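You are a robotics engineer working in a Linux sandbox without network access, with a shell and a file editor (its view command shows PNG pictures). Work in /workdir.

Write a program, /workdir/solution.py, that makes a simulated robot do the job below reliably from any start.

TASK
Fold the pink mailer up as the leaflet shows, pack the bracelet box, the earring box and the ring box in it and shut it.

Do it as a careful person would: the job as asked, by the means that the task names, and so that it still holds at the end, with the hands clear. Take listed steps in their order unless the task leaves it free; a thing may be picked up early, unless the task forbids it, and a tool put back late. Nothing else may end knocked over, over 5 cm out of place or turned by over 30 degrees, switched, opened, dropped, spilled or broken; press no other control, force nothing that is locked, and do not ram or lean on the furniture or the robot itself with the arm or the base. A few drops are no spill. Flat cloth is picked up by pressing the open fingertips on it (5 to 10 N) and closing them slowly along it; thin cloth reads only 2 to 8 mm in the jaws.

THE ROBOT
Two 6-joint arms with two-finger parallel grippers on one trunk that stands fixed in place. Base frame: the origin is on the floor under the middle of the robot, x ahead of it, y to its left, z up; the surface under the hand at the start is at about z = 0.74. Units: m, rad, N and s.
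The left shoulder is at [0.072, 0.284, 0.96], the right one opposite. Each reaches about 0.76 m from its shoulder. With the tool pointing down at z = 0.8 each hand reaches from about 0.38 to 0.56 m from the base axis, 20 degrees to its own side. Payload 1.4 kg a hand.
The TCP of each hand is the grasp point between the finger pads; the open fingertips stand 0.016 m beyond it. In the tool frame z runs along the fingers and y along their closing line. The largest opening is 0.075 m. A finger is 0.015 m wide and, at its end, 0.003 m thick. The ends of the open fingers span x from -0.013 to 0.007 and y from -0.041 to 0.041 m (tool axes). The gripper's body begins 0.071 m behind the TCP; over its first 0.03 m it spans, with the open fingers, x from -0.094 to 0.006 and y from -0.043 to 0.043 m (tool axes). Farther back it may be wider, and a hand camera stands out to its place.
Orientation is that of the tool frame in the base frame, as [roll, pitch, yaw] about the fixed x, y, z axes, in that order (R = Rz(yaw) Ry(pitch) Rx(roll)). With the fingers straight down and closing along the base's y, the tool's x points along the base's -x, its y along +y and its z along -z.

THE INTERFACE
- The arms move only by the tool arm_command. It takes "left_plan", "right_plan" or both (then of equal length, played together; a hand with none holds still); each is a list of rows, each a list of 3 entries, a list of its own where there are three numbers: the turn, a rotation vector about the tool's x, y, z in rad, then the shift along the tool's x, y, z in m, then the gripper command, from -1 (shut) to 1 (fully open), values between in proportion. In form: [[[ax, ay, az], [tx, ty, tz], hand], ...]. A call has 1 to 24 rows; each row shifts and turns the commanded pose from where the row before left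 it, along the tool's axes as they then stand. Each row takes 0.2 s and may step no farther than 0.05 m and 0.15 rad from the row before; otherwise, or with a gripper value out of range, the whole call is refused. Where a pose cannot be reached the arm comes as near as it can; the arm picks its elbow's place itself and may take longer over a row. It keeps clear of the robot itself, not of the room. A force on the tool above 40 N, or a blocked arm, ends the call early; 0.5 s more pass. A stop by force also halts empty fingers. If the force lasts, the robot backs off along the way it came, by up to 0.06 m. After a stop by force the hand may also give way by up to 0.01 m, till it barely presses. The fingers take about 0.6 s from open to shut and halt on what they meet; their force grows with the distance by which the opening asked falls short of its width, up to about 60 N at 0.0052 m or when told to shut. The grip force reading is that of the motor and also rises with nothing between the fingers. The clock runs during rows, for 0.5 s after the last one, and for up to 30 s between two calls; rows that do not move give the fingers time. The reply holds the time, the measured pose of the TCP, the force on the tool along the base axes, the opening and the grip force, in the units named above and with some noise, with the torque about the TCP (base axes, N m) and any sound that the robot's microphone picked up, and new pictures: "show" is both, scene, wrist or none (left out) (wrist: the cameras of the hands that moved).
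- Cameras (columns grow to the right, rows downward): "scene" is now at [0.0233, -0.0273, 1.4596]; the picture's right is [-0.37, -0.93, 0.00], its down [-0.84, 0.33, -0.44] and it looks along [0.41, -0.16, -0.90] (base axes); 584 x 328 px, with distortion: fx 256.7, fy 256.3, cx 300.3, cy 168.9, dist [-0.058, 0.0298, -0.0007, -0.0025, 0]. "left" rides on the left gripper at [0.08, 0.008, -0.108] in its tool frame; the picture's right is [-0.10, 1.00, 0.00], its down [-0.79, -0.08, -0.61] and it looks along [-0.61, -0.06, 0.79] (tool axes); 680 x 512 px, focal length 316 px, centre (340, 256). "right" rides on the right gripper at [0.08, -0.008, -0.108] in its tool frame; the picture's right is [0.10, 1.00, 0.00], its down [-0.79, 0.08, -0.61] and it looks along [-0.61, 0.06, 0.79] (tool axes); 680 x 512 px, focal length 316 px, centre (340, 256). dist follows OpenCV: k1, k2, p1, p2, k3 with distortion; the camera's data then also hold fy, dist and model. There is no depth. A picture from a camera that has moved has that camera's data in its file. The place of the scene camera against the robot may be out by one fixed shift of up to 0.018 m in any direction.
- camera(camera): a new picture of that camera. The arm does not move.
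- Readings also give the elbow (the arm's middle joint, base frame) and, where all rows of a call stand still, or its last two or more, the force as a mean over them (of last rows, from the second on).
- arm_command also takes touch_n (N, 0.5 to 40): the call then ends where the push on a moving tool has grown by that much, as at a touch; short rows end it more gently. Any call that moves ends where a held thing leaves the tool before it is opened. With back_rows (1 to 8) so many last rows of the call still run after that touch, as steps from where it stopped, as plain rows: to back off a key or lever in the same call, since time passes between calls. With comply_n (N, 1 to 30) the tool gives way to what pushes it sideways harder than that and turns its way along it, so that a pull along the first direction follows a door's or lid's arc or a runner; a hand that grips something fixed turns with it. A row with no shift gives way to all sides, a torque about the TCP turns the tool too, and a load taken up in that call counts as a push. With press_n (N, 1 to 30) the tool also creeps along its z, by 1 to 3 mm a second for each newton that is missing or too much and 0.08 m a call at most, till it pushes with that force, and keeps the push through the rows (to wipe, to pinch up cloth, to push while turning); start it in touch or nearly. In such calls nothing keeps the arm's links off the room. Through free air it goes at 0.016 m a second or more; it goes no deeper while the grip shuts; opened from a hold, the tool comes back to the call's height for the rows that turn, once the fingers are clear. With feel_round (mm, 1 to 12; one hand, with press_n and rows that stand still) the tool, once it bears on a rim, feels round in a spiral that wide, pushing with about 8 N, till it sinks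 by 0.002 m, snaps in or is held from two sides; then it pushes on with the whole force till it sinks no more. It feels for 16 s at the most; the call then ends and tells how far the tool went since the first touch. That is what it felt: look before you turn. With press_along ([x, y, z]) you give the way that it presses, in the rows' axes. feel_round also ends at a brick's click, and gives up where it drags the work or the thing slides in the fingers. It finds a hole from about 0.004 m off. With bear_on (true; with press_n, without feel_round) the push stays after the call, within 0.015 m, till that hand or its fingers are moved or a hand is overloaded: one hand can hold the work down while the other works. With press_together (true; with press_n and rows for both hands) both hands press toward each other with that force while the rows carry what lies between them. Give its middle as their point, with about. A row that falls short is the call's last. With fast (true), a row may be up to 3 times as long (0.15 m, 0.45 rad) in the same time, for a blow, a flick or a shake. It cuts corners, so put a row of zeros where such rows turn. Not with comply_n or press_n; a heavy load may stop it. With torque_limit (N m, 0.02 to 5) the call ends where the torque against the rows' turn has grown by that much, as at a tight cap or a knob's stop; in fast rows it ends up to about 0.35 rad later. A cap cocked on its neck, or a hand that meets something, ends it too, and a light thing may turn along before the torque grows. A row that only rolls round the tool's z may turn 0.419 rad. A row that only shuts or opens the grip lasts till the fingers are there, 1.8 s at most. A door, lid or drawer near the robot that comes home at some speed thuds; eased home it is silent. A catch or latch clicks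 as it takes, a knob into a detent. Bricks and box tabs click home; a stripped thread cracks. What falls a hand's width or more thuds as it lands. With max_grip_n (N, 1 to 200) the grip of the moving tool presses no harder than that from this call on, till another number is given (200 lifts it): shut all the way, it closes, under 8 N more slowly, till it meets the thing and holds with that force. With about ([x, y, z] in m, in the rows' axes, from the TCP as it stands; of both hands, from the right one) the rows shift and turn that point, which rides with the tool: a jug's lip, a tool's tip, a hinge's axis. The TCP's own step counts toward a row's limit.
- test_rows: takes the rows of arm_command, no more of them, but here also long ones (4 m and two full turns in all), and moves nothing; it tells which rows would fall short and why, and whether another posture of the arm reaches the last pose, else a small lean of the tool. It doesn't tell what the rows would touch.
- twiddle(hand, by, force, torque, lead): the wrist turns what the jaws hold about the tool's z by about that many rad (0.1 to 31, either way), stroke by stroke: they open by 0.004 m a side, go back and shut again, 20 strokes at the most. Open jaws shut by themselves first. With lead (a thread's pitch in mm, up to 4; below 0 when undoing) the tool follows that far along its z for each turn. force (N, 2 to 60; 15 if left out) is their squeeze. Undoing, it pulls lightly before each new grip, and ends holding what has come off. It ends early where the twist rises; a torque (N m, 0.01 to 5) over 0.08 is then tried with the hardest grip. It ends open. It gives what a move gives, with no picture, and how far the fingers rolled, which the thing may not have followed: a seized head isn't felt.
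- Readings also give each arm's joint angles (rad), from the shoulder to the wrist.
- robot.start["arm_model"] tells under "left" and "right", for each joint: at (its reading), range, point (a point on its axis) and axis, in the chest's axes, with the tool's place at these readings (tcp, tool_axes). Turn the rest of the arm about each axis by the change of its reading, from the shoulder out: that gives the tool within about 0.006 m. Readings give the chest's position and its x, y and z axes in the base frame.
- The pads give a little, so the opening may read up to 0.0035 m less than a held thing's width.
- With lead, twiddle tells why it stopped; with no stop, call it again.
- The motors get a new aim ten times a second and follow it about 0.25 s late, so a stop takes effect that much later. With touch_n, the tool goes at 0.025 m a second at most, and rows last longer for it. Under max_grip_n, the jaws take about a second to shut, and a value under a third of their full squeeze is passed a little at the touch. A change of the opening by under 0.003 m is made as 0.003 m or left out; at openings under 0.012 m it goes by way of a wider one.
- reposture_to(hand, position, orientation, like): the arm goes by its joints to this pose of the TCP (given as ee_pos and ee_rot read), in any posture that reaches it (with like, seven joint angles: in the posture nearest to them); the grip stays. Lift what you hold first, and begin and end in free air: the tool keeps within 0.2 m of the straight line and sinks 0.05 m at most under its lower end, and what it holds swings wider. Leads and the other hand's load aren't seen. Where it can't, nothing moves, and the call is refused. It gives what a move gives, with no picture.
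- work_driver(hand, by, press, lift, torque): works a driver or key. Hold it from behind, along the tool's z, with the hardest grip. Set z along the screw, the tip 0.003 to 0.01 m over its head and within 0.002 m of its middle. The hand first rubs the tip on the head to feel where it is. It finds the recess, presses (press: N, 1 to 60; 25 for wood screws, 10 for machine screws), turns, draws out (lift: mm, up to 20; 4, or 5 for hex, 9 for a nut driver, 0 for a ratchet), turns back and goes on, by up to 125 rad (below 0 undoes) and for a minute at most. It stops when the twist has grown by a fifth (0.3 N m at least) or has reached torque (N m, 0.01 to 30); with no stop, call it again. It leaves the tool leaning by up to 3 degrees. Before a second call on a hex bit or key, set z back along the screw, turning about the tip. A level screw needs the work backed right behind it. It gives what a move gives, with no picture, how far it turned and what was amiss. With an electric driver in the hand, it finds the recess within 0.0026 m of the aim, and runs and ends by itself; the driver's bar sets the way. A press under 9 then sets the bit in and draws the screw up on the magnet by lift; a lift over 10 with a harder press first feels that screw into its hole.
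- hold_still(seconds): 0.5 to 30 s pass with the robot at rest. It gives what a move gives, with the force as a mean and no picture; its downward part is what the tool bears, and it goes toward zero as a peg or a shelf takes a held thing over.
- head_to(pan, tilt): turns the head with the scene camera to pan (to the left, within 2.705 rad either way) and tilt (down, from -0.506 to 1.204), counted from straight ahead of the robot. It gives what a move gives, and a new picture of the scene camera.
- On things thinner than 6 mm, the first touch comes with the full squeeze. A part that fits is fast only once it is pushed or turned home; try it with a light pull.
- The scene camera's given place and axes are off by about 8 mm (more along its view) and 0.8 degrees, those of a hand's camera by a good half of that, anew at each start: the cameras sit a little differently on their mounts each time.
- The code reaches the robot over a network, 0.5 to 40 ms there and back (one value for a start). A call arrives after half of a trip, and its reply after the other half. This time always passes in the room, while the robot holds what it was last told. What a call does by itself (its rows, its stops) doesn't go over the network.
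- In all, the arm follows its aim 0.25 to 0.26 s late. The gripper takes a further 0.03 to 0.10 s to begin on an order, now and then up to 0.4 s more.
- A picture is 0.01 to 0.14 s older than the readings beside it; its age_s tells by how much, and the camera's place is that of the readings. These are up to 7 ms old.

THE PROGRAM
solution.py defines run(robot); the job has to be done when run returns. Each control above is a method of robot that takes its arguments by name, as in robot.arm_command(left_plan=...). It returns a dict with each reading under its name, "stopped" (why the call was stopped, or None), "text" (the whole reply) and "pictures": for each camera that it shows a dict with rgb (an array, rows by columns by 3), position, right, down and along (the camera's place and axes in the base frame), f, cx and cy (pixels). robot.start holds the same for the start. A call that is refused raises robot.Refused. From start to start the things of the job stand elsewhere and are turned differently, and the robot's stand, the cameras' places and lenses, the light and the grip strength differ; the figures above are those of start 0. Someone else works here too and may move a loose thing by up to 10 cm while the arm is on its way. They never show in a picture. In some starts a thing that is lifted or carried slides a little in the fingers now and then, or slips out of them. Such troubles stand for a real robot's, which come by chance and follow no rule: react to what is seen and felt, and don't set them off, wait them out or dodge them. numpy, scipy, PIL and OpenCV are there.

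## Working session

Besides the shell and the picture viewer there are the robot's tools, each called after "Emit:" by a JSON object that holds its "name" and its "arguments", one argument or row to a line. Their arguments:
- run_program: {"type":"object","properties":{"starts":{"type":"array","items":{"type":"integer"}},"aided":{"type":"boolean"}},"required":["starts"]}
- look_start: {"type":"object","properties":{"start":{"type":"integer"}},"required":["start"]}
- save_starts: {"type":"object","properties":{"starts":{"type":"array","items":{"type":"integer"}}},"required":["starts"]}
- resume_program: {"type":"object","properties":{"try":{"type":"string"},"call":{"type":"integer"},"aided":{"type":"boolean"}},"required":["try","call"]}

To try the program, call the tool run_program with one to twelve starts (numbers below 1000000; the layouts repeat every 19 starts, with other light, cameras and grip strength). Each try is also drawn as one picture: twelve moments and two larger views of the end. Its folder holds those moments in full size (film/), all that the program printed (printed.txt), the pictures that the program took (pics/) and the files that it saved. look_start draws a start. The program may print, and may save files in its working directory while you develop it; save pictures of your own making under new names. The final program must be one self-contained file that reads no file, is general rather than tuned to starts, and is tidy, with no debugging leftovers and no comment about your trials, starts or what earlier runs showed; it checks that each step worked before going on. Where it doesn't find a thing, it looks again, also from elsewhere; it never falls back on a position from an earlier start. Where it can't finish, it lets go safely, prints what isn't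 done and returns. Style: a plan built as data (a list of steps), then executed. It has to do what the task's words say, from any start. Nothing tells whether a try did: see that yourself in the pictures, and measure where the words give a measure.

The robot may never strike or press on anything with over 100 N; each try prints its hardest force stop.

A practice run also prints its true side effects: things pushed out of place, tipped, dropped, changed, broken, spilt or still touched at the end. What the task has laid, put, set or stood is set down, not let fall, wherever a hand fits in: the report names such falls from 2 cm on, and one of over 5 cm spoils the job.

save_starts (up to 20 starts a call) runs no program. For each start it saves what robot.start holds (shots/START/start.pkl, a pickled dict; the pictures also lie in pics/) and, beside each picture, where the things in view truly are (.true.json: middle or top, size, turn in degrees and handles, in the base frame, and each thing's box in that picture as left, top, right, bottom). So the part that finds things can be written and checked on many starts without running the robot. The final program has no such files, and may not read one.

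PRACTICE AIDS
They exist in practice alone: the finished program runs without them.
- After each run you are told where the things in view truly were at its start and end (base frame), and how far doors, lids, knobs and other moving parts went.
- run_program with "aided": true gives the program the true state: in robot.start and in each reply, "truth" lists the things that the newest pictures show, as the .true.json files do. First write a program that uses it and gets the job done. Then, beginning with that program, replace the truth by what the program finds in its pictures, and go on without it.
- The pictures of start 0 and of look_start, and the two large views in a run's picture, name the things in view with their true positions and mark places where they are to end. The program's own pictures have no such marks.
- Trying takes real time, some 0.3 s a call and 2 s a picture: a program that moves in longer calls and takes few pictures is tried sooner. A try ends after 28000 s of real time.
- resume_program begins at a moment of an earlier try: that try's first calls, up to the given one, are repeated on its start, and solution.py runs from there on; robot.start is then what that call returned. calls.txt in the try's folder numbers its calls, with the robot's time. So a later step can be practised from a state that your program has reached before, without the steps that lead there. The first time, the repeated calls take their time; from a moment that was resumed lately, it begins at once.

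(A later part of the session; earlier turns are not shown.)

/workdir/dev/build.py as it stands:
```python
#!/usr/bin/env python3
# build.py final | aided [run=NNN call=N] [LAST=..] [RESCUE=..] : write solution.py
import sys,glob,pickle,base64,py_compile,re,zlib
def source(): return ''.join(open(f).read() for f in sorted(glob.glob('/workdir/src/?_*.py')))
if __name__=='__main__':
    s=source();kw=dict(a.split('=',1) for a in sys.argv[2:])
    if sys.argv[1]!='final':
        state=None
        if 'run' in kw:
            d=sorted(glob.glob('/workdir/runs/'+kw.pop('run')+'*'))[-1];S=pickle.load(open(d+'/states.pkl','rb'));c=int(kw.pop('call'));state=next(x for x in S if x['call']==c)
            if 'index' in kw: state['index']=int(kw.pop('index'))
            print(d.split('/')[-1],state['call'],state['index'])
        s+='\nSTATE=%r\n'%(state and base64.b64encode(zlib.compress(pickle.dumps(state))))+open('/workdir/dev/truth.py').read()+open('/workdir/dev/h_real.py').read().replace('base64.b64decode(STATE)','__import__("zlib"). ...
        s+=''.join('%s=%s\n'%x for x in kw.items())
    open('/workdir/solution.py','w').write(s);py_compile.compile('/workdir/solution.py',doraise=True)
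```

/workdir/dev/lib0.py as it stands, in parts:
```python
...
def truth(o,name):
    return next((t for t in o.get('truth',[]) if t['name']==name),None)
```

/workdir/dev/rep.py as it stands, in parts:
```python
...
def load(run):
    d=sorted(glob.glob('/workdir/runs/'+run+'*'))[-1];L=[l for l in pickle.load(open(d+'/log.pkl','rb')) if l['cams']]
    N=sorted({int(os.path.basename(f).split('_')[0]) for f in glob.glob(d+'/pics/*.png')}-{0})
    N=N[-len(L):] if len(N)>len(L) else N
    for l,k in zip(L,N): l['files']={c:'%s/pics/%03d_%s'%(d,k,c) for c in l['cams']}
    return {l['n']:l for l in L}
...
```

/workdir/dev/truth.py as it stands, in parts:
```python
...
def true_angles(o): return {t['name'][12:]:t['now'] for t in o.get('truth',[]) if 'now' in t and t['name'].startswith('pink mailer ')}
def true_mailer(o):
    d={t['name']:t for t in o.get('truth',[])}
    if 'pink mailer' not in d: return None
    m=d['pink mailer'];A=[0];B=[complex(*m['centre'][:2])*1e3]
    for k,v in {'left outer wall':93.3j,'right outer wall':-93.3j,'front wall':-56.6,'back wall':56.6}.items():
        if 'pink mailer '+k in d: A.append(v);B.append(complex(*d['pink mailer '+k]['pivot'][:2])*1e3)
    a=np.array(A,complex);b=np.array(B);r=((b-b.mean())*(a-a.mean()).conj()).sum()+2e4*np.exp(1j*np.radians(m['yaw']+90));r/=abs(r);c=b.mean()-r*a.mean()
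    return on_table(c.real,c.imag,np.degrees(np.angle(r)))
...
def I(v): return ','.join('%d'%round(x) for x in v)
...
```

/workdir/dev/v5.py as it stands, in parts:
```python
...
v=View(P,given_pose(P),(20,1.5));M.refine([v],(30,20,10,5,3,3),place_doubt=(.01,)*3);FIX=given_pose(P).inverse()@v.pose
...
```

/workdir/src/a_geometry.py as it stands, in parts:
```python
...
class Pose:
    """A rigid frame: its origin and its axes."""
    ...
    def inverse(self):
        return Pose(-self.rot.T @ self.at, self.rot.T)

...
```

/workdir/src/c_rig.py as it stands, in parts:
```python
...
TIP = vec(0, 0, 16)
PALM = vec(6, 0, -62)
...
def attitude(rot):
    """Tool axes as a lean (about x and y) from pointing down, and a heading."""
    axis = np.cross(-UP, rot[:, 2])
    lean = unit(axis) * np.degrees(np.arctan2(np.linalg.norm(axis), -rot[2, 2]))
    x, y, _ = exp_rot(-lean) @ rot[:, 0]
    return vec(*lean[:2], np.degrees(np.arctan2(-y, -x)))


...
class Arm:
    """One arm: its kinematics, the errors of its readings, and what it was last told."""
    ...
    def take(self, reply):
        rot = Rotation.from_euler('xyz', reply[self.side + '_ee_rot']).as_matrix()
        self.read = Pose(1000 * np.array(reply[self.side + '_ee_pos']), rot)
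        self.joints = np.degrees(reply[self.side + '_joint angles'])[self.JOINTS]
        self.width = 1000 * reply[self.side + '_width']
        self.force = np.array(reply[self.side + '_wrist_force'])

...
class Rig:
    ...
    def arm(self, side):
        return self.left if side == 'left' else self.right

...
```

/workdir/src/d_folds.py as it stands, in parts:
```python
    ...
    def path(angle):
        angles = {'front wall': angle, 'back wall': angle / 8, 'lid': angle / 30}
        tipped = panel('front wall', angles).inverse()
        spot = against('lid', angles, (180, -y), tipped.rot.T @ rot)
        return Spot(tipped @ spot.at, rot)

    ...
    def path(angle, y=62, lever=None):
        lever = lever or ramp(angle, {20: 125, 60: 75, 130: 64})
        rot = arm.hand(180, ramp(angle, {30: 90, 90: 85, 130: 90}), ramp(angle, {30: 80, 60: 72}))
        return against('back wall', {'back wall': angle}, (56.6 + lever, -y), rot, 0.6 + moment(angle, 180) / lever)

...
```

```bash
cd /workdir/dev && cat rep.py truth.py && cat > /tmp/lat.py <<'EOF'
import sys,glob,pickle
sys.path.insert(0,'/workdir/dev')
import build
exec(build.source()+open('/workdir/dev/truth.py').read())
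run,a,b,side=sys.argv[1],int(sys.argv[2]),int(sys.argv[3]),sys.argv[4]
d=sorted(glob.glob('/workdir/runs/'+run+'*'))[-1]
L=pickle.load(open(d+'/log.pkl','rb'));S=pickle.load(open(d+'/states.pkl','rb'))
def alive(v):
    if type(v) is tuple: return Pose(v[1],v[2]) if v[0]=='Pose' else tuple(map(alive,v[1:]))
    return v
st=[s for s in S if s['call']<=a][-1];arm=Arm.__new__(Arm);arm.__dict__.update({k:alive(v) for k,v in st['arms'][side=='right'].items()})
F=alive(st['rig']['frame'])
for l in L:
    if a<=l['n']<=b:
        arm.take(l);M=F@true_mailer(l);P=M.inverse()@arm.pose;A=true_angles(l)
        print(l['n'],l['by'],'palm',np.round(P@PALM,1),'tip',np.round(P@TIP,1),'att',I(attitude(P.rot)),'F',I(arm.force),'T',np.round(l[side+'_torque'],2),'w%.1f g%.0f'%(arm.width,l[side+'_grip_force']),*['%.1f'%A.get(side+n,np.nan) for n in(' outer wall',' wall top',' inner wall')],'b%.0f'%A.get('back wall',0))
EOF
python3 /tmp/lat.py 070_start4 279 303 right;python3 /tmp/lat.py 070_start15 216 241 right
```

```text
# offline replay of the pictures of an aided run
import sys,glob,pickle,json,os,build
_s=open('/workdir/dev/h_real.py').read().replace("open('dev.txt','w')","sys.stdout")
exec(compile(build.source()+open('/workdir/dev/truth.py').read()+_s,'sol','exec'))
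class Bot:
    start=pickle.load(open('/workdir/shots/13/start.pkl','rb'))
def pic(f):
    d=json.load(open(f+'.json'));d['rgb']=cv2.imread(f+'.png')[...,::-1].copy();return d
def load(run):
    d=sorted(glob.glob('/workdir/runs/'+run+'*'))[-1];L=[l for l in pickle.load(open(d+'/log.pkl','rb')) if l['cams']]
    N=sorted({int(os.path.basename(f).split('_')[0]) for f in glob.glob(d+'/pics/*.png')}-{0})
    N=N[-len(L):] if len(N)>len(L) else N
    for l,k in zip(L,N): l['files']={c:'%s/pics/%03d_%s'%(d,k,c) for c in l['cams']}
    return {l['n']:l for l in L}
def at_call(l):
    rig=Dev(Bot);rig.restore(pickle.loads(pickle.dumps(l['state'])));P={c:pic(f) for c,f in l['files'].items()};rig.o=l
    V=rig.views(dict(pictures=P))
    for v,c in zip(V,[c for c in('scene','left','right') if c in P]): v.rgb=P[c]['rgb'];v.cam=c
    return rig,V
def overlay(things,V,size=(452,340)):
    ims=[]
    for v in V:
        im=v.rgb[...,::-1].copy();sc=im.shape[0]<400
        if sc: im=cv2.resize(im[70:250,180:420],None,fx=2,fy=2,interpolation=cv2.INTER_CUBIC)
        for M in things:
            if M.pose is None: continue
            e=M.edges(v,list(M.unfold(M.angles,M.pose).values()));px=(e.pixels-(179.5,69.5))*2 if sc else e.pixels
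            if not len(px): continue
            for p,o,k in zip(px,e.open,M.contrast(v,e,2)[0].max(1)>.5): cv2.circle(im,tuple(np.clip(p,-99,999).astype(int)),1,((0,255,0) if o else (255,255,0)) if k else (255,0,0),-1)
        ims.append(cv2.resize(im if sc else im[::-1,::-1],size,interpolation=cv2.INTER_AREA))
    return np.hstack(ims)
import pickle, base64, time, traceback, sys
np.set_printoptions(precision=1,suppress=True,linewidth=200)
SHORT={'left':'L','right':'R','front':'f','back':'b','ear':'e','wall':'','outer':'o','inner':'i','top':'t','lid':'lid','wing':'w','tuck':'tuck','flap':''}
def short(n): return ''.join(SHORT[w] for w in n.split()).replace('lidw','w')
def true_angles(o): return {t['name'][12:]:t['now'] for t in o.get('truth',[]) if 'now' in t and t['name'].startswith('pink mailer ')}
def true_mailer(o):
    d={t['name']:t for t in o.get('truth',[])}
    if 'pink mailer' not in d: return None
    m=d['pink mailer'];A=[0];B=[complex(*m['centre'][:2])*1e3]
    for k,v in {'left outer wall':93.3j,'right outer wall':-93.3j,'front wall':-56.6,'back wall':56.6}.items():
        if 'pink mailer '+k in d: A.append(v);B.append(complex(*d['pink mailer '+k]['pivot'][:2])*1e3)
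    a=np.array(A,complex);b=np.array(B);r=((b-b.mean())*(a-a.mean()).conj()).sum()+2e4*np.exp(1j*np.radians(m['yaw']+90));r/=abs(r);c=b.mean()-r*a.mean()
    return on_table(c.real,c.imag,np.degrees(np.angle(r)))
def true_box(o,name):
    return next((on_table(*(1e3*np.array(t['centre'][:2])),t['yaw']) for t in o.get('truth',[]) if t['name']==name),None)
def I(v): return ','.join('%d'%round(x) for x in v)
def xyy(p): return I((*p.at[:2],p.yaw))
def fmt(A): return ' '.join(sorted('%s=%.0f'%(short(n),a) for n,a in A.items() if abs(a)>1.5))
279 roll_over palm [-44.2 -87.7  81.1] tip [ 17.8 -84.1  33.5] att 3,-48,-3 F 0,-1,3 T [0.1 0.1 0. ] w35.2 g1 89.4 41.3 108.2 b92
280 roll_over palm [-39.2 -90.1  72.2] tip [ 23.  -90.1  24.8] att 0,-48,0 F -4,-2,2 T [-0.1 -0.1 -0.1] w8.6 g26 90.5 55.8 123.1 b92
281 back_wall_upright palm [-39.9 -90.7  72.4] tip [ 22.3 -90.7  25. ] att 0,-48,0 F -2,-1,3 T [-0.1  0.   0. ] w8.2 g40 90.5 57.5 121.9 b91
282 back_wall_upright palm [-39.8 -90.7  72.4] tip [ 22.4 -90.7  25. ] att 0,-48,0 F -1,0,3 T [-0.1  0.  -0. ] w8.2 g40 90.5 57.6 121.8 b91
283 latch palm [-39.2 -86.3  68.1] tip [ 23.2 -86.7  21. ] att 0,-49,-1 F -2,-1,4 T [-0.1  0.  -0. ] w15.3 g1 90.3 51.5 120.3 b84
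284 latch palm [-39.7 -88.4  67.7] tip [ 22.9 -88.5  20.7] att 0,-49,0 F -1,0,4 T [0.  0.  0.1] w9.6 g6 90.4 57.7 120.8 b84
285 latch palm [-42.2 -90.7  63.2] tip [ 20.9 -91.1  16.9] att 0,-49,0 F -5,-2,24 T [-0.1  0.8  0.1] w8.5 g30 90.4 59.3 120.2 b84
286 latch palm [-46.7 -93.   58.3] tip [ 15.9 -93.3  11.3] att 0,-49,0 F 0,1,25 T [-0.1  1.6  0. ] w8.5 g30 90.4 59.8 119.8 b84
287 latch palm [-48.4 -93.1  57. ] tip [ 14.1 -93.2   9.9] att 0,-49,0 F 1,-1,27 T [-0.1  1.6 -0. ] w8.5 g30 90.4 60.1 119.5 b84
288 latch palm [-49.3 -93.3  56. ] tip [ 13.2 -93.2   8.9] att 0,-49,0 F 2,2,37 T [-0.1  2.4 -0. ] w8.5 g30 90.4 60.4 119.2 b84
289 latch palm [-37.3 -89.2  70.1] tip [ 25.  -89.7  22.8] att 0,-48,0 F 2,1,-4 T [-0.1 -0.1 -0. ] w8.5 g31 90.4 60.5 119.1 b84
290 latch palm [-38.8 -86.9  67.7] tip [ 23.6 -87.2  20.5] att 0,-48,0 F -2,-2,1 T [ 0.  -0.1 -0. ] w13.4 g2 90.3 54.3 119.9 b83
291 latch palm [-37.8 -89.8  68. ] tip [ 24.4 -89.4  20.6] att 0,-48,0 F -1,-2,0 T [-0.  -0.1  0. ] w8.5 g27 90.4 58.5 121.0 b83
292 latch palm [-41.1 -91.   62.9] tip [ 21.7 -90.3  16.4] att 1,-49,0 F -3,-2,22 T [-0.   1.1  0.1] w8.5 g27 90.4 59.7 119.8 b83
293 latch palm [-45.1 -93.9  59.2] tip [ 17.4 -93.2  12.2] att 1,-49,1 F 0,0,25 T [-0.1  1.6 -0.1] w8.5 g28 90.4 60.3 119.3 b83
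294 latch palm [-47.2 -94.3  56.5] tip [ 15.3 -93.7   9.5] att 0,-49,0 F 2,2,30 T [-0.2  2.  -0.1] w8.5 g27 90.4 60.6 119.0 b83
295 latch palm [-48.2 -94.2  56.1] tip [ 14.2 -93.6   8.9] att 1,-49,0 F 2,0,36 T [-0.1  2.3 -0. ] w8.5 g28 90.4 61.0 118.6 b83
296 latch palm [-37.7 -88.1  69.7] tip [ 24.4 -87.9  22.2] att 0,-48,0 F -1,-2,0 T [ 0.1 -0.1  0. ] w8.5 g27 90.4 61.3 118.4 b83
297 latch palm [-38.4 -86.   68.4] tip [ 23.4 -86.8  20.5] att -1,-48,0 F -2,-2,3 T [-0.  0. -0.] w14.7 g1 90.0 56.1 117.0 b82
298 latch palm [-38.7 -88.7  67.8] tip [ 23.4 -89.1  20.2] att 0,-48,0 F -1,-1,5 T [-0.   0.1  0. ] w8.9 g10 90.4 59.9 119.7 b82
299 latch palm [-40.7 -89.9  63.3] tip [ 22.  -89.4  16.4] att 0,-49,0 F -1,0,21 T [-0.1  1.3  0. ] w9.0 g10 90.3 62.1 117.5 b82
300 latch palm [-45.2 -92.1  59.6] tip [ 17.2 -92.1  12.3] att 0,-48,0 F 2,1,24 T [-0.2  1.6 -0.1] w9.0 g10 90.2 65.3 114.5 b82
301 latch palm [-47.2 -92.3  56.6] tip [ 14.8 -92.4   9. ] att 0,-48,0 F 5,2,26 T [-0.1  1.7 -0.1] w9.0 g10 90.1 66.8 113.1 b82
302 latch palm [-47.4 -93.2  55.2] tip [ 14.7 -92.2   7.6] att 1,-48,1 F 4,0,36 T [-0.1  2.1 -0.1] w9.1 g11 90.0 69.0 111.0 b82
303 latch palm [-37.8 -87.9  69.3] tip [ 24.5 -88.1  21.9] att 0,-48,0 F -1,-1,-2 T [ 0.  -0.1 -0. ] w9.1 g10 90.0 69.0 111.0 b82
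216 roll_over palm [-45.5 -84.6  81.4] tip [ 16.5 -80.5  33.9] att 4,-48,-3 F -4,0,4 T [0.1 0.  0. ] w34.7 g1 89.6 9.5 132.9 b92
217 roll_over palm [-41.7 -87.1  73. ] tip [ 20.9 -87.9  26.1] att -1,-49,-1 F 2,0,3 T [0.  0.2 0.2] w10.2 g21 90.5 51.2 125.2 b92
218 back_wall_upright palm [-41.6 -88.9  72.7] tip [ 20.9 -89.6  25.6] att -1,-49,0 F -1,0,5 T [-0.1  0.1 -0. ] w8.3 g31 90.5 57.5 121.9 b91
219 back_wall_upright palm [-41.6 -88.9  72.7] tip [ 20.9 -89.6  25.6] att -1,-49,0 F -1,0,4 T [-0.2  0.1 -0. ] w8.3 g30 90.5 57.8 121.6 b91
220 latch palm [-42.4 -85.1  68.4] tip [ 20.2 -85.9  21.5] att -1,-49,-1 F -2,-3,4 T [ 0. -0.  0.] w13.9 g3 90.4 51.2 121.9 b83
221 latch palm [-41.8 -87.7  68.5] tip [ 20.7 -87.7  21.4] att 0,-49,0 F -2,-2,1 T [ 0.  -0.1  0. ] w8.6 g12 90.4 58.3 121.1 b83
222 latch palm [-45.1 -90.2  63.3] tip [ 18.2 -89.9  17.3] att 0,-50,0 F 0,1,15 T [-0.2  0.3  0. ] w8.9 g10 90.4 60.6 119.0 b83
223 latch palm [-48.2 -91.9  59.3] tip [ 14.8 -91.6  12.9] att 0,-49,0 F 1,1,24 T [-0.4  1.5 -0. ] w8.9 g10 90.2 65.0 114.8 b83
224 latch palm [-50.8 -92.4  56.2] tip [ 11.9 -91.9   9.4] att 0,-49,0 F 6,4,23 T [-0.4  1.5 -0.1] w8.9 g11 90.0 67.7 112.2 b83
225 latch palm [-52.  -93.4  54.4] tip [ 10.9 -93.    7.9] att 0,-49,-1 F 4,2,31 T [-0.4  1.7 -0.1] w9.2 g11 89.9 73.1 107.1 b83
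226 latch palm [-52.4 -92.7  53.5] tip [ 10.6 -92.1   7.1] att 1,-49,0 F 6,2,36 T [-0.5  2.  -0. ] w9.2 g12 89.9 76.2 104.1 b83
227 latch palm [-41.3 -87.6  68.8] tip [ 21.3 -87.6  21.9] att 0,-49,0 F 1,0,-1 T [ 0.1 -0.1 -0.1] w9.2 g11 89.7 76.7 103.6 b83
228 latch palm [-42.3 -88.3  67.1] tip [ 19.7 -88.2  19.4] att 0,-48,0 F 0,0,3 T [ 0. -0. -0.] w15.2 g0 89.8 71.4 107.6 b83
229 latch palm [-43.1 -87.9  66.7] tip [ 18.8 -87.8  18.9] att 0,-48,0 F -2,-2,0 T [0. 0. 0.] w8.6 g30 90.0 71.1 109.0 b83
230 latch palm [-46.1 -90.7  61.8] tip [ 16.6 -90.2  15.1] att 0,-49,0 F -2,0,21 T [-0.4  1.5 -0. ] w8.6 g30 89.9 71.1 109.0 b83
231 latch palm [-50.2 -92.3  57.4] tip [ 11.9 -92.1   9.9] att 0,-48,0 F 2,1,26 T [-0.4  1.7  0. ] w8.6 g31 90.0 71.4 108.8 b83
232 latch palm [-51.7 -93.4  55.4] tip [ 10.4 -93.    7.8] att 0,-48,0 F 3,3,28 T [-0.4  1.9 -0.1] w8.6 g30 90.0 71.6 108.5 b83
233 latch palm [-53.  -93.4  54.5] tip [  9.2 -92.7   7. ] att 1,-48,0 F 4,2,36 T [-0.5  2.2  0. ] w8.6 g30 90.0 72.3 107.8 b83
234 latch palm [-42.  -88.   68.1] tip [ 20.  -87.8  20.4] att 0,-48,0 F 2,0,-1 T [ 0.1 -0.1  0. ] w8.6 g31 89.9 72.6 107.6 b83
235 latch palm [-42.7 -85.4  66.5] tip [ 19.5 -86.2  19. ] att -1,-48,-1 F -2,-1,4 T [-0.   0.1 -0. ] w14.9 g1 89.6 65.0 108.5 b83
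236 latch palm [-42.7 -87.9  66.6] tip [ 19.4 -88.4  19. ] att 0,-48,-1 F -3,-2,1 T [-0.  -0.1  0. ] w8.9 g12 90.1 66.3 113.6 b83
237 latch palm [-45.9 -89.3  62.2] tip [ 16.6 -89.5  15.2] att 0,-49,-1 F 0,0,21 T [-0.3  1.3 -0. ] w8.9 g13 90.0 69.0 111.0 b83
238 latch palm [-49.5 -91.2  58.6] tip [ 12.9 -91.5  11.4] att 0,-48,-1 F 2,1,24 T [-0.5  1.6 -0. ] w9.2 g10 89.9 75.4 104.8 b83
239 latch palm [-51.9 -92.4  54.6] tip [ 10.5 -92.6   7.4] att 0,-48,-1 F 0,-1,28 T [-0.3  1.7 -0. ] w9.2 g10 89.9 78.0 102.3 b83
240 latch palm [-52.3 -92.6  53.6] tip [ 10.1 -92.1   6.5] att 0,-49,0 F 3,1,34 T [-0.5  2.1 -0. ] w9.2 g10 89.7 80.2 100.2 b83
241 latch palm [-41.2 -88.4  67.8] tip [ 20.8 -89.4  20.1] att -1,-48,-1 F -2,-1,0 T [ 0.  -0.1 -0.1] w9.2 g11 89.6 83.3 97.1 b87
```

```bash
cd /workdir && for s in 15 16 4 6 1; do echo "== $s"; grep -E "^ *[0-9]+s #|pinned  l|pinned  r" runs/070_start$s/dev.txt | grep -A2 -E "crease the front|raise the (back|front)" | grep -v "^--" | cut -c1-120 | awk '{ if ($2 ~ /^#/) printf "\n%s %s %s %s: ", $4,$5,$6,$7; else printf "%s %s %s | ", $4,$5,($0 ~ /stopped/ ? "STOP":"") }'; echo; done; awk '/\[4\] raise the back/{c++} c==1{print}' runs/070_start6/dev.txt | cut -c1-150;  awk '/\[4\] raise the back/{c++} c==1{print}' runs/070_start4/dev.txt | cut -c1-150 | head -14
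```

```text
== 15

crease the front wall: l(-81,44,7) F(-3,5,16)  | l(-81,44,7) F(-1,6,20)  | 
raise the back wall: l(-16,20,6) F(-5,5,20)  | l(-12,18,10) F(-1,1,3) STOP | 
raise the back wall: l(-17,19,7) F(-5,5,20)  | l(-17,19,6) F(-7,6,23)  | 
raise the front wall: l(6,27,4) F(0,1,8)  | l(6,27,3) F(0,5,18)  | 
== 16

crease the front wall: l(-81,44,6) F(-2,4,15)  | l(-82,44,6) F(0,4,20)  | 
raise the back wall: l(-17,19,5) F(-5,5,19)  | l(-16,19,5) F(-8,6,21)  | 
raise the back wall: l(-17,20,6) F(-4,4,14)  | l(-16,19,5) F(-7,5,22)  | 
raise the back wall: l(-18,20,6) F(-5,0,15)  | l(-12,17,9) F(0,0,3) STOP | 
raise the back wall: l(-18,19,6) F(-5,4,16)  | l(-18,19,5) F(-6,4,21)  | 
== 4

crease the front wall: l(-81,45,6) F(-1,2,14)  | l(-81,45,5) F(0,6,22)  | 
crease the front wall: l(-79,43,6) F(0,2,12)  | l(-79,43,5) F(1,5,21)  | 
raise the back wall: l(-17,20,5) F(-4,5,15)  | l(-16,21,4) F(-7,5,22)  | 
raise the front wall: l(7,27,4) F(4,1,7)  | l(6,27,3) F(0,5,21)  | 
== 6

crease the front wall: l(-81,44,5) F(-1,3,12)  | l(-82,44,4) F(2,7,20)  | 
raise the back wall: l(-18,18,4) F(-1,3,11)  | l(-16,18,3) F(-7,6,24)  | 
raise the back wall: l(-18,20,4) F(-5,5,13)  | l(-17,19,3) F(-6,5,22)  | 
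raise the back wall: l(-18,19,4) F(-3,2,14)  | l(-17,20,3) F(-7,7,23)  | 
raise the back wall: l(-18,20,4) F(-4,4,15)  | l(-17,19,3) F(-7,6,23)  | 
== 1

crease the front wall: l(-81,45,6) F(-1,3,13)  | l(-82,44,5) F(-1,7,20)  | 
raise the back wall: l(-17,20,6) F(-3,3,14)  | l(-16,20,5) F(-6,7,22)  | 
raise the back wall: l(-17,19,5) F(-4,4,14)  | l(-16,18,4) F(-6,5,23)  | 
raise the back wall: l(-17,19,5) F(-4,5,16)  | l(-16,19,5) F(-8,7,21)  | 
raise the back wall: l(-17,20,6) F(-2,1,12)  | l(-16,20,5) F(-8,6,22)  | 
 287s #120 [4] raise the back wall (try 0)
    121 294s pinned  l(-18,18,4) F(-1,3,11) w0   :: 339,-16,-10 
    122 296s pinned  l(-16,18,3) F(-7,6,24) w0   :: 341,-18,-9 
    123 300s reach_under_wing  r(181,-107,4) F(2,-2,0) w0   :: 342,-18,-9 Rw=31
    124 302s reach_under_wing  r(183,-98,30) F(-1,-2,0) w0   :: 345,-18,-8 Rw=34 b=8
    125 305s raise_back_wall  r(138,-94,97) F(4,-1,-4) w0   :: 345,-18,-7 Rw=30
    126 307s raise_back_wall  r(178,-63,39) F(0,-2,2) w0   :: 345,-18,-7 Rw=30
    127 312s raise_back_wall  r(0,-63,46) F(2,0,-2) w0   :: 346,-18,-7 
    128 322s raise_back_wall hold   :: 346,-19,-7 
    129 324s raise_back_wall  r(87,-61,70) F(-4,1,3) w0   :: 346,-19,-7 Rw=30
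    130 325s raise_back_wall  r(100,-161,68) F(-3,4,3) w0   :: 346,-19,-7 Rw=30
    131 326s pinned  l(-28,33,91) F(2,-2,-4) w0   :: 346,-19,-7 Rw=30
    132 327s pinned repo l(-28,33,91) F(0,0,3) w0   :: 346,-19,-7 Rw=30
    133 332s survey  l(-10,215,150) F(-6,0,-1) w0 r(-9,-215,150) F(0,-1,-2) w0 s+r+l  :: 346,-19,-7 
   survey 6s #133 M 346,-19,-7 err [-0.4 -0.  -0.6] Li=18 Ri=20 | Rw=28 f=19 
 404s #174 [4] raise the back wall (try 0)
    175 413s pinned  l(-17,20,5) F(-4,5,15) w0   :: 333,-35,-11 
    176 416s pinned  l(-16,21,4) F(-7,5,22) w0   :: 333,-36,-10 
    177 420s reach_under_wing  r(181,-109,2) F(8,-4,-5) w0   :: 334,-36,-10 Rw=27
    178 422s reach_under_wing  r(183,-99,29) F(3,-2,-2) w0   :: 337,-37,-9 Rw=33 b=7
    179 424s raise_back_wall  r(142,-98,88) F(5,-4,-6) w0   :: 338,-37,-9 Rw=46 b=38 lid=8
    180 426s raise_back_wall  r(182,-65,36) F(2,-6,1) w0   :: 342,-36,-6 Rw=28 b=20
    181 432s raise_back_wall  r(26,-62,50) F(10,-12,9) w0  the left forearm leant on something, up to 6 N :: 343,-36,-5 Lbe=-12 Rbe=-12 b=141 lid=-34
    182 441s raise_back_wall hold   :: 343,-35,-5 Lbe=-19 Rbe=-19 b=143 lid=-37
    183 443s raise_back_wall  r(89,-61,67) F(0,1,1) w0  the left forearm leant on something, up to 11 N :: 344,-37,-5 Lbe=-14 Rbe=-14 b=140 lid=-34
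    184 444s raise_back_wall  r(99,-162,68) F(-3,3,3) w0  the left forearm leant on something, up to 10 N :: 345,-37,-5 Lbe=-12 Rbe=-12 b=139 lid=-33
    185 446s pinned  l(-32,35,86) F(0,0,-3) w0  the left forearm leant on something, up to 8 N :: 347,-37,-5 Lbe=-7 Rbe=-7 b=81 lid=-17
    186 446s pinned repo l(-31,35,86) F(0,0,-2) w0   :: 347,-37,-5 Lbe=-7 Rbe=-7 b=81 lid=-17
    187 451s survey  l(-10,216,150) F(-6,0,0) w0 r(-10,-214,149) F(0,-1,-2) w0 s+r+l  :: 347,-37,-5 Lbe=-7 Rbe=-7
```

```bash
cd /workdir && python3 - <<'EOF'
import pickle,sys
sys.path.insert(0,'dev')
for r in('070_start15','070_start16','070_start4'):
    L=pickle.load(open(f'runs/{r}/log.pkl','rb'))
    for i,l in enumerate(L):
        if l['stopped'] and 'force' in l['stopped']:
            print(r,l['n'],l['by'],l['stopped']);print('   ',' | '.join(x for x in l['text'].split('\n') if not x.startswith(('right','chest','head')))[:700])
            p=L[i-1];print('   before',p['by'],p['time_s'],p['left_ee_pos'],p['left_wrist_force'],p['left_torque'],p['left_joint angles'])
EOF
sed -n '/157s #73/,/193s #93/p' runs/070_start4/dev.txt | cut -c1-160; sed -n '/106s #45/,/130s #59/p' runs/070_start4/dev.txt | cut -c1-160
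```

```text
070_start15 119 pinned stopped in row 9 (left hand): the force on the tool passed its limit at 40 N (the readings are from after the stop); the commanded pose is now the measured one
    time_s: 291.1 | left_ee_pos: [0.2926, 0.0139, 0.757] | left_ee_rot: [2.744, 0.407, 1.391] | left_wrist_force: [-0.9, 0.6, 2.8] | left_mean force: [-5.91, 5.31, 21.56] | left_torque: [-0.06, -0.1, 0.02] | left_width: 0.0 | left_grip_force: 0.2 | left_joint angles: [0.974, 0.473, 0.0, 2.375, -0.267, 1.592, -0.7] | left_elbow: [0.139, 0.1843, 1.195] | left joints allow a turn about the tool's z of: [1.396, -1.222] | stops so far: 1, the hardest at 40 N | stopped in row 9 (left hand): the force on the tool passed its limit at 40 N (the readings are from after the stop); the commanded pose is now the measured one
   before pinned 288.6 [0.2886, 0.0163, 0.754] [-5.3, 4.7, 19.9] [-0.04, 0.01, -0.02] [0.974, 0.476, 0.0, 2.372, -0.243, 1.576, -0.698]
070_start16 129 pinned stopped in row 9 (left hand): the force on the tool passed its limit at 40 N (the readings are from after the stop); the commanded pose is now the measured one
    time_s: 366.5 | left_ee_pos: [0.299, -0.0072, 0.7645] | left_ee_rot: [2.705, 0.469, 1.356] | left_wrist_force: [-0.5, 0.1, 2.8] | left_mean force: [-7.33, 5.4, 21.62] | left_torque: [-0.03, -0.15, 0.02] | left_width: 0.0 | left_grip_force: 0.1 | left_joint angles: [0.981, 0.482, 0.0, 2.351, -0.321, 1.569, -0.698] | left_elbow: [0.1388, 0.182, 1.194] | left joints allow a turn about the tool's z of: [1.396, -1.396] | stops so far: 1, the hardest at 40 N | stopped in row 9 (left hand): the force on the tool passed its limit at 40 N (the readings are from after the stop); the commanded pose is now the measured one
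   before pinned 364.2 [0.2944, -0.0043, 0.762] [-5.0, 0.5, 15.2] [0.17, 0.03, 0.09] [0.979, 0.482, 0.0, 2.342, -0.278, 1.552, -0.696]
070_start4 86 pinch_up stopped in row 1 (left hand): the force on the tool passed its limit at 42 N (the readings are from after the stop); the commanded pose is now the measured one
    time_s: 180.6 | left_ee_pos: [0.5061, 0.1079, 0.7901] | left_ee_rot: [2.731, 0.084, 2.891] | left_wrist_force: [-0.7, -0.9, 8.3] | left_torque: [-0.22, -0.08, 0.13] | left_width: 0.0533 | left_grip_force: 5.3 | left_joint angles: [0.522, 1.452, 0.0, 0.248, 1.478, 1.988, 0.295] | left_elbow: [0.3049, 0.1591, 0.9912] | left joints allow a turn about the tool's z of: [0.0, 0.0] | stops so far: 1, the hardest at 42 N | stopped in row 1 (left hand): the force on the tool passed its limit at 42 N (the readings are from after the stop); the commanded pose is now the measured one
   before pinch_up 179.8 [0.4987, 0.112, 0.7788] [-1.8, -4.0, 35.2] [-0.94, 0.03, 0.31] [0.518, 1.482, 0.0, 0.237, 1.499, 1.977, 0.29]
 157s #73 [1] lift an edge to pull by (try 2)
    74 164s approach  l(0,190,42) F(6,-2,1) w69 l  :: 444,-66,-15 
   approach #74 M 444,-66,-15 err [ 0.2 -0.4 -0.3] Li=12 |  
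    75 165s press  l(1,190,9) F(-1,0,3) w69   :: 444,-66,-15 
    76 167s press  l(0,190,-1) F(7,-2,4) w69   :: 444,-66,-15 
    77 168s press  l(0,190,-1) F(3,-1,7) w69   :: 444,-66,-15 
    78 169s press  l(0,189,-2) F(-5,4,10) w69   :: 444,-66,-15 
    79 170s press  l(0,190,-3) F(0,1,13) w69   :: 444,-66,-15 
    80 171s press  l(-1,190,-3) F(5,-1,16) w69   :: 444,-66,-15 
    81 173s pinch_up  l(-1,189,-3) F(4,-2,18) w61   :: 444,-64,-15 
    82 174s pinch_up  l(-1,189,-3) F(4,-1,17) w61   :: 444,-64,-15 
    83 177s pinch_up  l(-1,188,-1) F(6,1,18) w60   :: 444,-64,-15 Li=16
    84 178s pinch_up  l(0,188,5) F(1,0,18) w57   :: 444,-64,-15 Li=27
    85 180s pinch_up  l(8,188,23) F(-2,-4,35) w54   :: 444,-65,-15 Li=41
    86 181s pinch_up  l(17,185,34) F(-1,-1,8) w53  stopped in row 1 (left hand): the force on the tool passed its limit at 42 N (the readings are from after the
   TROUBLE stopped in row 1 (left hand): the force on the tool passed its limit at 42 N (the readings are from after the stop); the commanded pose is now the me
    87 184s let_go  l(2,161,97) F(2,-2,-1) w67   :: 445,-68,-17 Li=16
    88 184s let_go repo l(3,161,98) F(1,-1,0) w67   :: 445,-68,-17 Li=16
    89 186s let_go  r(-33,-253,220) F(-2,2,-2) w0   :: 445,-68,-17 Li=16
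    90 187s let_go repo r(-32,-253,220) F(0,0,0) w0   :: 445,-68,-17 Li=16
    91 189s let_go  l(-14,136,161) F(-2,2,-2) w75   :: 445,-68,-17 Li=16
    92 190s let_go repo l(-14,137,161) F(2,-2,2) w75   :: 445,-68,-17 Li=16
    93 193s survey  l(-61,206,151) F(-5,1,0) w0 r(-35,-224,149) F(1,1,0) w0 s+r+l  :: 445,-68,-17 Li=16
   survey 3s #93 M 445,-68,-17 err [ 0.3 -0.2  0.4] Li=16 |  
 193s #93 [1] slide the mailer into place (try 0)
 106s #45 [1] lift an edge to pull by (try 0)
    46 110s approach  l(1,192,44) F(0,0,2) w68 l  :: 443,-67,-15 
   approach #46 M 443,-67,-15 err [ 1.  -0.2 -0.3]  |  
    47 111s press  l(0,191,9) F(-6,2,1) w68   :: 443,-67,-15 
    48 113s press  l(0,191,0) F(-7,2,4) w68   :: 443,-67,-15 
    49 114s press  l(0,190,-1) F(7,-2,7) w68   :: 443,-67,-15 
    50 115s press  l(0,190,-2) F(2,0,9) w68   :: 443,-67,-15 
    51 116s press  l(0,190,-2) F(7,-2,13) w68   :: 443,-67,-15 
    52 117s press  l(0,190,-3) F(-4,2,15) w68   :: 443,-67,-15 
    53 119s pinch_up  l(-1,189,-3) F(3,0,16) w60   :: 444,-65,-15 
    54 120s pinch_up  l(-1,189,-3) F(3,0,17) w60   :: 444,-65,-15 
    55 123s pinch_up  l(0,189,-1) F(-3,4,16) w60   :: 444,-65,-15 Li=4
    56 124s pinch_up  l(0,188,6) F(5,-2,19) w60   :: 444,-65,-15 Li=12
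    57 125s pinch_up  l(0,190,11) F(2,-2,18) w56   :: 444,-65,-15 Li=26
    58 128s pinch_up  l(2,191,45) F(-1,0,-2) w75   :: 443,-66,-15 Li=6
    59 130s survey  l(-60,207,150) F(4,-1,0) w0 r(-35,-223,149) F(1,1,-2) w0 s+r+l  :: 443,-66,-15 Li=6
   survey 3s #59 M 443,-66,-15 err [ 0.4 -0.9  0. ] Li=6 |  
 130s #59 [1] lift an edge to pull by (try 1)
```

```bash
cd /workdir && for f in dev/folds_old3.py dev/folds_old4.py dev/folds_old5.py dev/folds_old6.py dev/folds.py; do echo "== $f"; grep -n -i -A16 "def latch" $f | cut -c1-170; done | head -90; for r in 055 056 057 058 059 060; do echo "== $r"; tail -n 14 runs/${r}_start13/printed.txt | cut -c1-170; done | head -100
```

```text
== dev/folds_old3.py
== dev/folds_old4.py
== dev/folds_old5.py
== dev/folds_old6.py
== dev/folds.py
== 055
  File "<frozen runpy>", line 203, in _run_module_as_main
  File "<frozen runpy>", line 88, in _run_code
  File "solution.py", line 700, in run
    for w in(13,0,13,0): say(g.go(P,(None,None,PALM,w,(0,0,-0)),None,None,max_grip_n=55,tag='w',show=SHOW))
                             ~~~~^^^^^^^^^^^^^^^^^^^^^^^^^^^^^^^^^^^^^^^^^^^^^^^^^^^^^^^^^^^^^^^^^^^^^^^^^
  File "solution.py", line 426, in go
    def go(s,arm,*way,**kw): return s.move({arm:way},**kw)
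                                    ~~~~~~^^^^^^^^^^^^^^^^
  File "solution.py", line 419, in move
    if 'out of reach' in ex and not s.local: raise Trouble('short')
                                             ^^^^^^^^^^^^^^^^^^^^^^
<run_path>.Trouble: short
== 056
276 up l(23,104,126) e(-1,3,-8) F(1,0,-4) w0 Lbe=85 Lfe=85 Rbe=85 Rfe=86 Ri=71 Ro=52 Rt=38 Rw=14 b=80 lid=-17 M418,-20,741 10 t0  
278 look Lbe=85 Lfe=85 Rbe=85 Rfe=86 Ri=71 Ro=52 Rt=38 Rw=14 b=80 lid=-17 M418,-20,741 10 t0
279 look l(48,239,120) e(-2,-1,0) F(3,-2,1) w75   
280 look l(65,221,32) e(0,-1,0) F(-1,0,4) w75 Lbe=85 Li=20 Rfe=86 Ri=71 Ro=52 Rt=38 Rw=14 b=80 lid=-17 M418,-20,741 10 t0  
281  l(64,222,90) e(-1,0,-2) F(0,1,-4) w75   
282 look l(84,203,53) e(-1,-2,1) F(1,0,2) w75 Lbe=85 Li=20 Rfe=86 Ri=71 Ro=52 Rt=38 Rw=14 lid=-17 M418,-20,741 10 t0  
283  l(84,204,109) e(-1,-1,-3) F(2,1,-4) w75   
284 look l(-26,135,33) e(-1,0,1) F(-1,1,3) w75 Lbe=85 Lfe=85 Li=20 Rbe=85 Rfe=86 Ri=71 Ro=52 Rt=38 Rw=14 M418,-20,741 10 t0  
285  l(-26,136,91) e(-1,1,-1) F(2,-1,-3) w75   
286 look l(-25,-11,91) e(0,-1,1) F(-5,5,0) w75 Lbe=85 Rbe=85 Rfe=86 Ri=71 Ro=52 Rt=38 Rw=14 b=80 f=83 lid=-17 M418,-20,741 10 t0  
== 057
    [90.4, 59.7, 119.8] 269.9 0.009 7.4
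272 look Lbe=85 Lfe=85 Rbe=90 Rfe=90 Ri=120 Ro=90 Rt=60 Rw=10 b=91 f=82 M422,-19,741 9 t0
273 F12 r(-44,-91,62) e(-6,-1,-1) F(-10,0,28) w9 Lbe=85 Lfe=85 Rbe=90 Rfe=90 Ri=112 Ro=90 Rt=68 Rw=13 b=91 f=82 M424,-18,742 9 t1  
    [90.1, 68.2, 111.8] 270.1 0.009 7.8
274 F20 r(-48,-92,56) e(-10,-3,-7) F(-4,1,28) w9 Lbe=85 Lfe=85 Rbe=90 Rfe=90 Ri=103 Ro=90 Rt=77 Rw=14 b=91 f=83 M424,-18,744 9 t1  
    [90.0, 77.0, 103.3] 270.3 0.0093 9.4
275 F28 r(-50,-93,54) e(-12,-3,-9) F(-1,2,32) w9 Lbe=85 Lfe=85 Rbe=90 Rfe=90 Ri=99 Ro=90 Rt=81 Rw=14 b=91 f=83 M423,-18,744 10 t2 heard: click, click 
    [89.9, 81.1, 99.3] 270.3 0.0093 8.9
276 ease r(-39,-91,67) e(-1,-1,-1) F(3,2,-4) w9 Lbe=85 Lfe=85 Rbe=90 Rfe=90 Ri=96 Ro=90 Rt=84 Rw=14 b=91 f=88 M426,-19,743 10 t1  
    [89.6, 84.4, 96.0] 270.0 0.0093 9.1
277 open r(-38,-89,68) e(0,0,0) F(-1,-1,-1) w40 Lbe=85 Lfe=85 Rbe=90 Rfe=90 Ri=96 Ro=90 Rt=83 Rw=14 b=91 f=88 M426,-19,741 10 t0  
    [89.6, 83.2, 96.1] 268.9 0.0402 0.1
278 up r(-38,-90,148) e(0,0,-2) F(0,-1,-4) w40 Lbe=85 Lfe=85 Rbe=90 Rfe=90 Ri=96 Ro=90 Rt=83 Rw=14 b=91 lid=-17 M426,-19,741 10 t0  
    [89.6, 83.2, 96.1] 268.9 0.0402 0.1
== 058
271 at l(-7,210,4) e(-1,0,-1) F(2,1,0) w0 Lfe=85 Li=19 Rbe=66 Rfe=69 Ri=-3 Ro=21 Rt=60 b=71 f=82 M406,4,741 0 t0  
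272 to105 l(-7,117,104) e(-2,-1,0) F(5,3,-2) w38 Lbe=85 Lfe=85 Li=38 Lo=58 Lt=10 Rbe=66 Rfe=69 Ro=21 Rt=60 b=71 f=82 M406,4,741 0 t0  
273 to170 l(5,50,77) e(-7,2,-4) F(0,0,4) w66 Lbe=97 Lfe=106 Li=51 Lo=92 Lt=28 Rbe=66 Rfe=69 Ro=21 Rt=60 b=71 f=81 M406,4,741 0 t0  
274 to205 l(17,52,52) e(-3,3,-3) F(-2,2,4) w50 Lbe=90 Lfe=89 Li=91 Lo=89 Lt=30 Rbe=66 Rfe=69 Ro=21 Rt=60 b=71 f=81 M406,4,741 0 t0  
275 to236 l(23,59,40) e(3,-3,5) F(-4,1,5) w34 Lbe=89 Lfe=89 Li=112 Lo=89 Lt=27 Rbe=66 Rfe=69 Ro=21 Rt=60 b=72 f=81 M407,4,741 -1 t0 stopped in row 8 (left hand): the held
276 squeeze l(-31,82,80) e(7,-8,9) F(-10,2,18) w33 Lbe=89 Lfe=89 Li=114 Lo=90 Lt=28 Rbe=66 Rfe=69 Ro=21 Rt=60 b=72 f=81 M413,4,741 -4 t0  
277 ease l(-30,80,79) e(8,-9,10) F(-9,2,18) w35 Lbe=89 Lfe=89 Li=112 Lo=89 Lt=28 Rbe=66 Rfe=69 Ro=21 Rt=60 b=72 f=81 M414,5,741 -4 t0  
278 F12 l(-30,81,71) e(8,-9,7) F(-7,-1,22) w36 Lbe=89 Lfe=89 Li=112 Lo=89 Lt=30 Rbe=66 Rfe=69 Ro=21 Rt=60 b=72 f=81 M415,5,741 -4 t0  
279 F20 l(-33,83,67) e(5,-7,3) F(-4,-1,22) w36 Lbe=89 Lfe=89 Li=111 Lo=89 Lt=31 Rbe=66 Rfe=69 Ro=21 Rt=60 b=73 f=81 M415,5,741 -4 t0  
280 F26 l(-34,84,64) e(4,-6,0) F(-1,-3,20) w36 Lbe=89 Lfe=89 Li=111 Lo=89 Lt=32 Rbe=66 Rfe=69 Ro=21 Rt=60 b=73 f=81 M415,5,741 -4 t0  
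281 F32 l(-36,84,61) e(2,-6,-3) F(3,-5,22) w36 Lbe=89 Lfe=89 Li=111 Lo=89 Lt=32 Rbe=66 Rfe=69 Ro=21 Rt=60 b=73 f=81 M415,5,741 -4 t0  
282 F38 l(-38,84,58) e(0,-6,-6) F(3,-3,20) w37 Lbe=89 Lfe=89 Li=110 Lo=89 Lt=33 Rbe=66 Rfe=69 Ro=21 Rt=60 b=74 f=81 M415,5,741 -4 t0  
283 up l(-39,88,146) e(-1,-1,-4) F(1,0,-4) w40 Lbe=85 Lfe=85 Li=66 Lo=50 Lt=16 Rbe=66 Rfe=69 Ro=21 Rt=60 b=74 f=81 M413,6,741 -3 t0  
286  l(-11,216,150) e(-1,1,0) F(-6,-2,-1) w40 r(-9,-216,150) e(1,-1,0) F(3,0,2) w0 Lfe=85 Li=65 Lo=50 Lt=16 Rbe=66 Rfe=69 Ri=-3 Ro=21 Rt=60 Rw=14 M413,6,741 -3 t0  
== 059
275 to105 l(-7,118,104) e(-3,0,0) F(5,1,-3) w38 Lbe=85 Lfe=85 Li=40 Lo=33 Lt=10 Rbe=84 Rfe=85 Ri=70 Ro=42 b=75 f=82 M413,-78,749 6 t5  
276 to170 l(6,53,75) e(-6,5,-6) F(1,0,1) w67 Lbe=84 Lfe=82 Li=27 Lo=27 Lt=4 Rfe=85 Ri=74 b=72 f=82 lid=-16 M429,-177,742 4 t0  
277 to205 l(16,59,47) e(-4,11,-8) F(-2,4,2) w50 Lbe=84 Lfe=53 Li=21 Lo=12 Rbe=84 Rfe=85 b=71 f=81 lid=-16 M422,-196,742 -1 t0  
278 to236 l(18,70,30) e(-2,8,-5) F(-2,4,2) w34 Lbe=84 Lfe=56 Li=18 Lo=11 Rbe=84 Rfe=85 b=71 f=80 lid=-16 M420,-196,741 -2 t0  
279 squeeze l(-38,89,72) e(0,0,1) F(0,3,2) w0 Lbe=84 Lfe=58 Li=18 Lo=11 Rbe=84 Rfe=85 b=71 f=79 lid=-16 M415,-196,741 -4 t0  
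280 ease l(-38,90,70) e(0,0,1) F(-1,1,3) w0 Lbe=84 Lfe=58 Li=18 Lo=11 Rbe=84 Rfe=85 b=71 f=79 lid=-16 M415,-196,741 -4 t0  
281 F12 l(-47,100,54) e(-9,11,-10) F(0,0,8) w0 Lbe=84 Lfe=58 Li=18 Lo=11 Rbe=84 Rfe=85 b=71 f=79 lid=-16 M415,-196,741 -5 t0  
282 F20 l(-49,101,52) e(-11,11,-12) F(-4,0,15) w0 Lbe=84 Lfe=58 Li=18 Lo=11 Rbe=84 Rfe=85 b=71 f=79 lid=-16 M415,-196,741 -5 t0  
283 F26 l(-50,102,49) e(-12,13,-15) F(-6,0,23) w0 Lbe=84 Lfe=58 Li=18 Lo=11 Rbe=84 Rfe=85 b=71 f=79 lid=-16 M415,-196,741 -5 t0  
284 F32 l(-53,105,45) e(-15,16,-19) F(-5,-3,25) w0 Lbe=84 Lfe=59 Li=18 Lo=12 Rbe=84 Rfe=85 b=71 f=79 lid=-16 M415,-196,741 -5 t0  
285 F38 l(-54,106,43) e(-16,17,-21) F(-6,-2,32) w0 Lbe=84 Lfe=59 Li=18 Lo=12 Rbe=84 Rfe=85 b=71 f=79 lid=-16 M415,-196,741 -5 t0  
286 up l(-38,89,148) e(0,-1,-2) F(1,1,-4) w40 Lbe=84 Lfe=52 Li=20 Lo=13 Rbe=84 Rfe=85 b=71 f=78 lid=-16 M413,-202,741 -5 t0  
287  r(-24,-52,5) e(-17,-1,-97) F(5,1,4) w0  stopped in row 3 (right hand): the force on the tool passed its limit at 48 N (the readings are from after the stop); the com
289  l(-8,216,150) e(2,1,0) F(-5,1,-1) w40 r(-10,-215,150) e(0,0,0) F(-5,1,-1) w0 Rbe=84 Rfe=85 Ri=70 Ro=52 Rt=34 Rw=16 b=71 f=77 lid=-16 M412,-201,741 -5 t0  
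== 060
  File "solution.py", line 680, in run
    side_raise(g,R,L);unhold(g);ear_press(g,L);side_close(g,R,lambda:ear_release(g,L));ready(g,L,R);g.track()
                                               ~~~~~~~~~~^^^^^^^^^^^^^^^^^^^^^^^^^^^^^
  File "solution.py", line 670, in side_close
    g.go(P,(at(69),Q,PALM,50),None,None,(at(150),Q,PALM,50),tag='up',show=SHOW)
    ~~~~^^^^^^^^^^^^^^^^^^^^^^^^^^^^^^^^^^^^^^^^^^^^^^^^^^^^^^^^^^^^^^^^^^^^^^^
  File "solution.py", line 430, in go
    def go(s,arm,*way,**kw): return s.move({arm:way},**kw)
                                    ~~~~~~^^^^^^^^^^^^^^^^
  File "solution.py", line 423, in move
    if 'out of reach' in ex and not s.local: raise Trouble('short')
                                             ^^^^^^^^^^^^^^^^^^^^^^
<run_path>.Trouble: short
```

```bash
cd /workdir && cp -r src /tmp/src_070 && cat dev/ed.py dev/h_dry.py /tmp/j.sh dev/all.sh
```

```text
def sub(f,a,b,n=1):
    f={'a':'a_geometry','b':'b_vision','c':'c_rig','d':'d_folds','e':'e_plan'}.get(f,f);f=f if '/' in f else '/workdir/src/%s.py'%f
    s=open(f).read();assert s.count(a)==1 or n==0 and s.count(a),(f,s.count(a),a);open(f,'w').write(s.replace(a,b))
#!/usr/bin/env python3
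import sys,os,time,pickle,numpy as np
import build,lay2
G={'__name__':'sol'};exec(compile(build.source()+open('/workdir/dev/truth.py').read(),'sol','exec'),G);globals().update({k:v for k,v in G.items() if k[0]!='_'})
class Bot:
    start=pickle.load(open('/workdir/shots/13/start.pkl','rb'))
    class Refused(Exception): pass
CORN=np.array([(x,y,z) for x in(-94,6) for y in(-47,47) for z in(-85,-62)]+[(0,0,16)],float)
CAM=np.array([(x,y,z) for x in(-21,21) for y in(-21,21) for z in(-21,21)],float)@ry(-37).T+(88,0,-118)
class Dry(Rig):
    def reset(s): s.gap=0;s.margin=99;s.room=99;s.which=''
    def call(s,name,**k): return dict(stopped=None,text='',pictures={})
    def approach(s,arm,spot): s.go(arm,spot)
    def move(s,ways,frame=None,step=30,twist=7,**k):
        for a in ways:
            def solve(goal,joints,a=a):
                q,gap=Arm.solve(a,goal,joints);m=np.minimum(q-a.limits[:,0],a.limits[:,1]-q);s.gap=max(s.gap,gap)
                if m.min()<s.margin: s.margin=m.min();s.which=a.side[0]+str(m.argmin());f=sys._getframe(3);s.line=(f if f.f_code.co_name!='go' else f.f_back).f_lineno
                b=a.chain(q)[0];w=b@CORN;c=b@CAM;s.room=min(s.room,np.maximum(w[:,0]-184,w[:,2]-890).min(),np.maximum(c[:,0]-156,c[:,2]-845).min());a.last=q
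                return q,min(gap,24)
            a.solve=solve;a.last=a.joints
        rows,aims=s.interpolate(ways,frame or s.mailer.pose,max(step,25),max(twist,7))
        for a in ways:
            del a.solve;a.told,a.opening=rows[a][-1];a.read=a.told;a.joints=a.last;a.aim=aims[a];a.width=60
def rig_at(pose,angles):
    r=Dry(Bot);r.reset()
    for a in r.arms: a.errors[6]=10
    r.mailer.pose=pose;r.mailer.angles.update(angles);r.stand_by(*r.arms);r.reset();return r
G['press']=lambda rig,arm,spot,force:(rig.go(arm,spot),spot.at-5*UP)[1]
A0={};A1={'right inner wall':18,'left inner wall':18,'right lid wing':16};A2={**A1,'front wall':22};A3={**A2,'back wall':74,'lid':-14};A4={**A3,'front wall':83}
A5={**A4,**finished_side('right'),'back wall':86};A6={**A5,**finished_side('left')};A7={**A6,'right lid wing':92,'tuck flap':58}
STEPS={'lipR':(lambda r:lift_inner_wall(r,'right'),A0,0),'lipL':(lambda r:lift_inner_wall(r,'left'),A0,0),'wing':(lift_wing,A0,0),'crease':(crease_front_wall,A1,0),'back':(raise_back_wall,A2,0),
 'towL':(lambda r:slide_by_flap(r,r.left,r.mailer.pose),A1,0),'towR':(lambda r:slide_by_flap(r,r.right,r.mailer.pose),A1,0),
 'front':(raise_front_wall,A3,1),'Rbe':(lambda r:fold_back_ear(r,'right'),A4,1),'Lbe':(lambda r:fold_back_ear(r,'left'),A4,1),'Rfe':(lambda r:fold_front_ear(r,'right'),A4,1),'Lfe':(lambda r:fold_front_ear(r,'left'),A4,1),
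 'sideR':(lambda r:roll_side(r,'right'),A4,1),'sideL':(lambda r:roll_side(r,'left'),A5,1),'Rw':(crease_right_wing,A6,2),'tuck':(crease_tuck_flap,A6,2),'shut':(shut_lid,A7,2)}
def trial(name,x,y,yaw):
    f,A,_=STEPS[name];r=rig_at(on_table(x,y,yaw),A);f(r);return '%3s%4.0f%s%4.0f @%d'%('g%d'%r.gap if r.gap>1 else '',r.margin,r.which,r.room,r.line)
if __name__=='__main__':
    group=int(sys.argv[1]);poses=eval(sys.argv[2]);names=[n for n in STEPS if STEPS[n][2]==group] if group>=0 else sys.argv[3].split()
    print(' '*14+''.join('%14s'%n for n in names))
    for p in poses: print('%14s'%I(p)+''.join(' '+trial(n,*p) for n in names),flush=True)
for mu in .6 1; do for w in 15 21 27 34; do echo "$mu $w"; done; done | xargs -P2 -L1 sh -c 'echo "mu $0 w $1" $(./h_local.py first=3 last=4 state="\"lips\"" muf=$0 mailer="(320,-31,-10)" rest="{\"right lid wing\":$1}" layout=15 put="{\"bracelet box\":(445,-416,0),\"earring box\":(266,-380,90)}" 2>&1 | sed "s/[LR]i=[0-9]* //g; s/ the [a-z ]*//; s/^ *[0-9]* *[0-9]*s//" | grep -v "^end" | tr "\n" "|" | cut -c1-260)'
#!/bin/bash
# all.sh "layouts" args...
L=$1; shift
for k in $L; do echo $k; done | xargs -P2 -I{} sh -c 'f=185; case {} in 2|3|4|6|11|12|13|18) f=250;; esac; ./h_local.py layout={} front=$f '"$*"' > /tmp/all_{}.txt 2>&1'
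for k in $L; do echo "== $k"; cat /tmp/all_$k.txt; done
```

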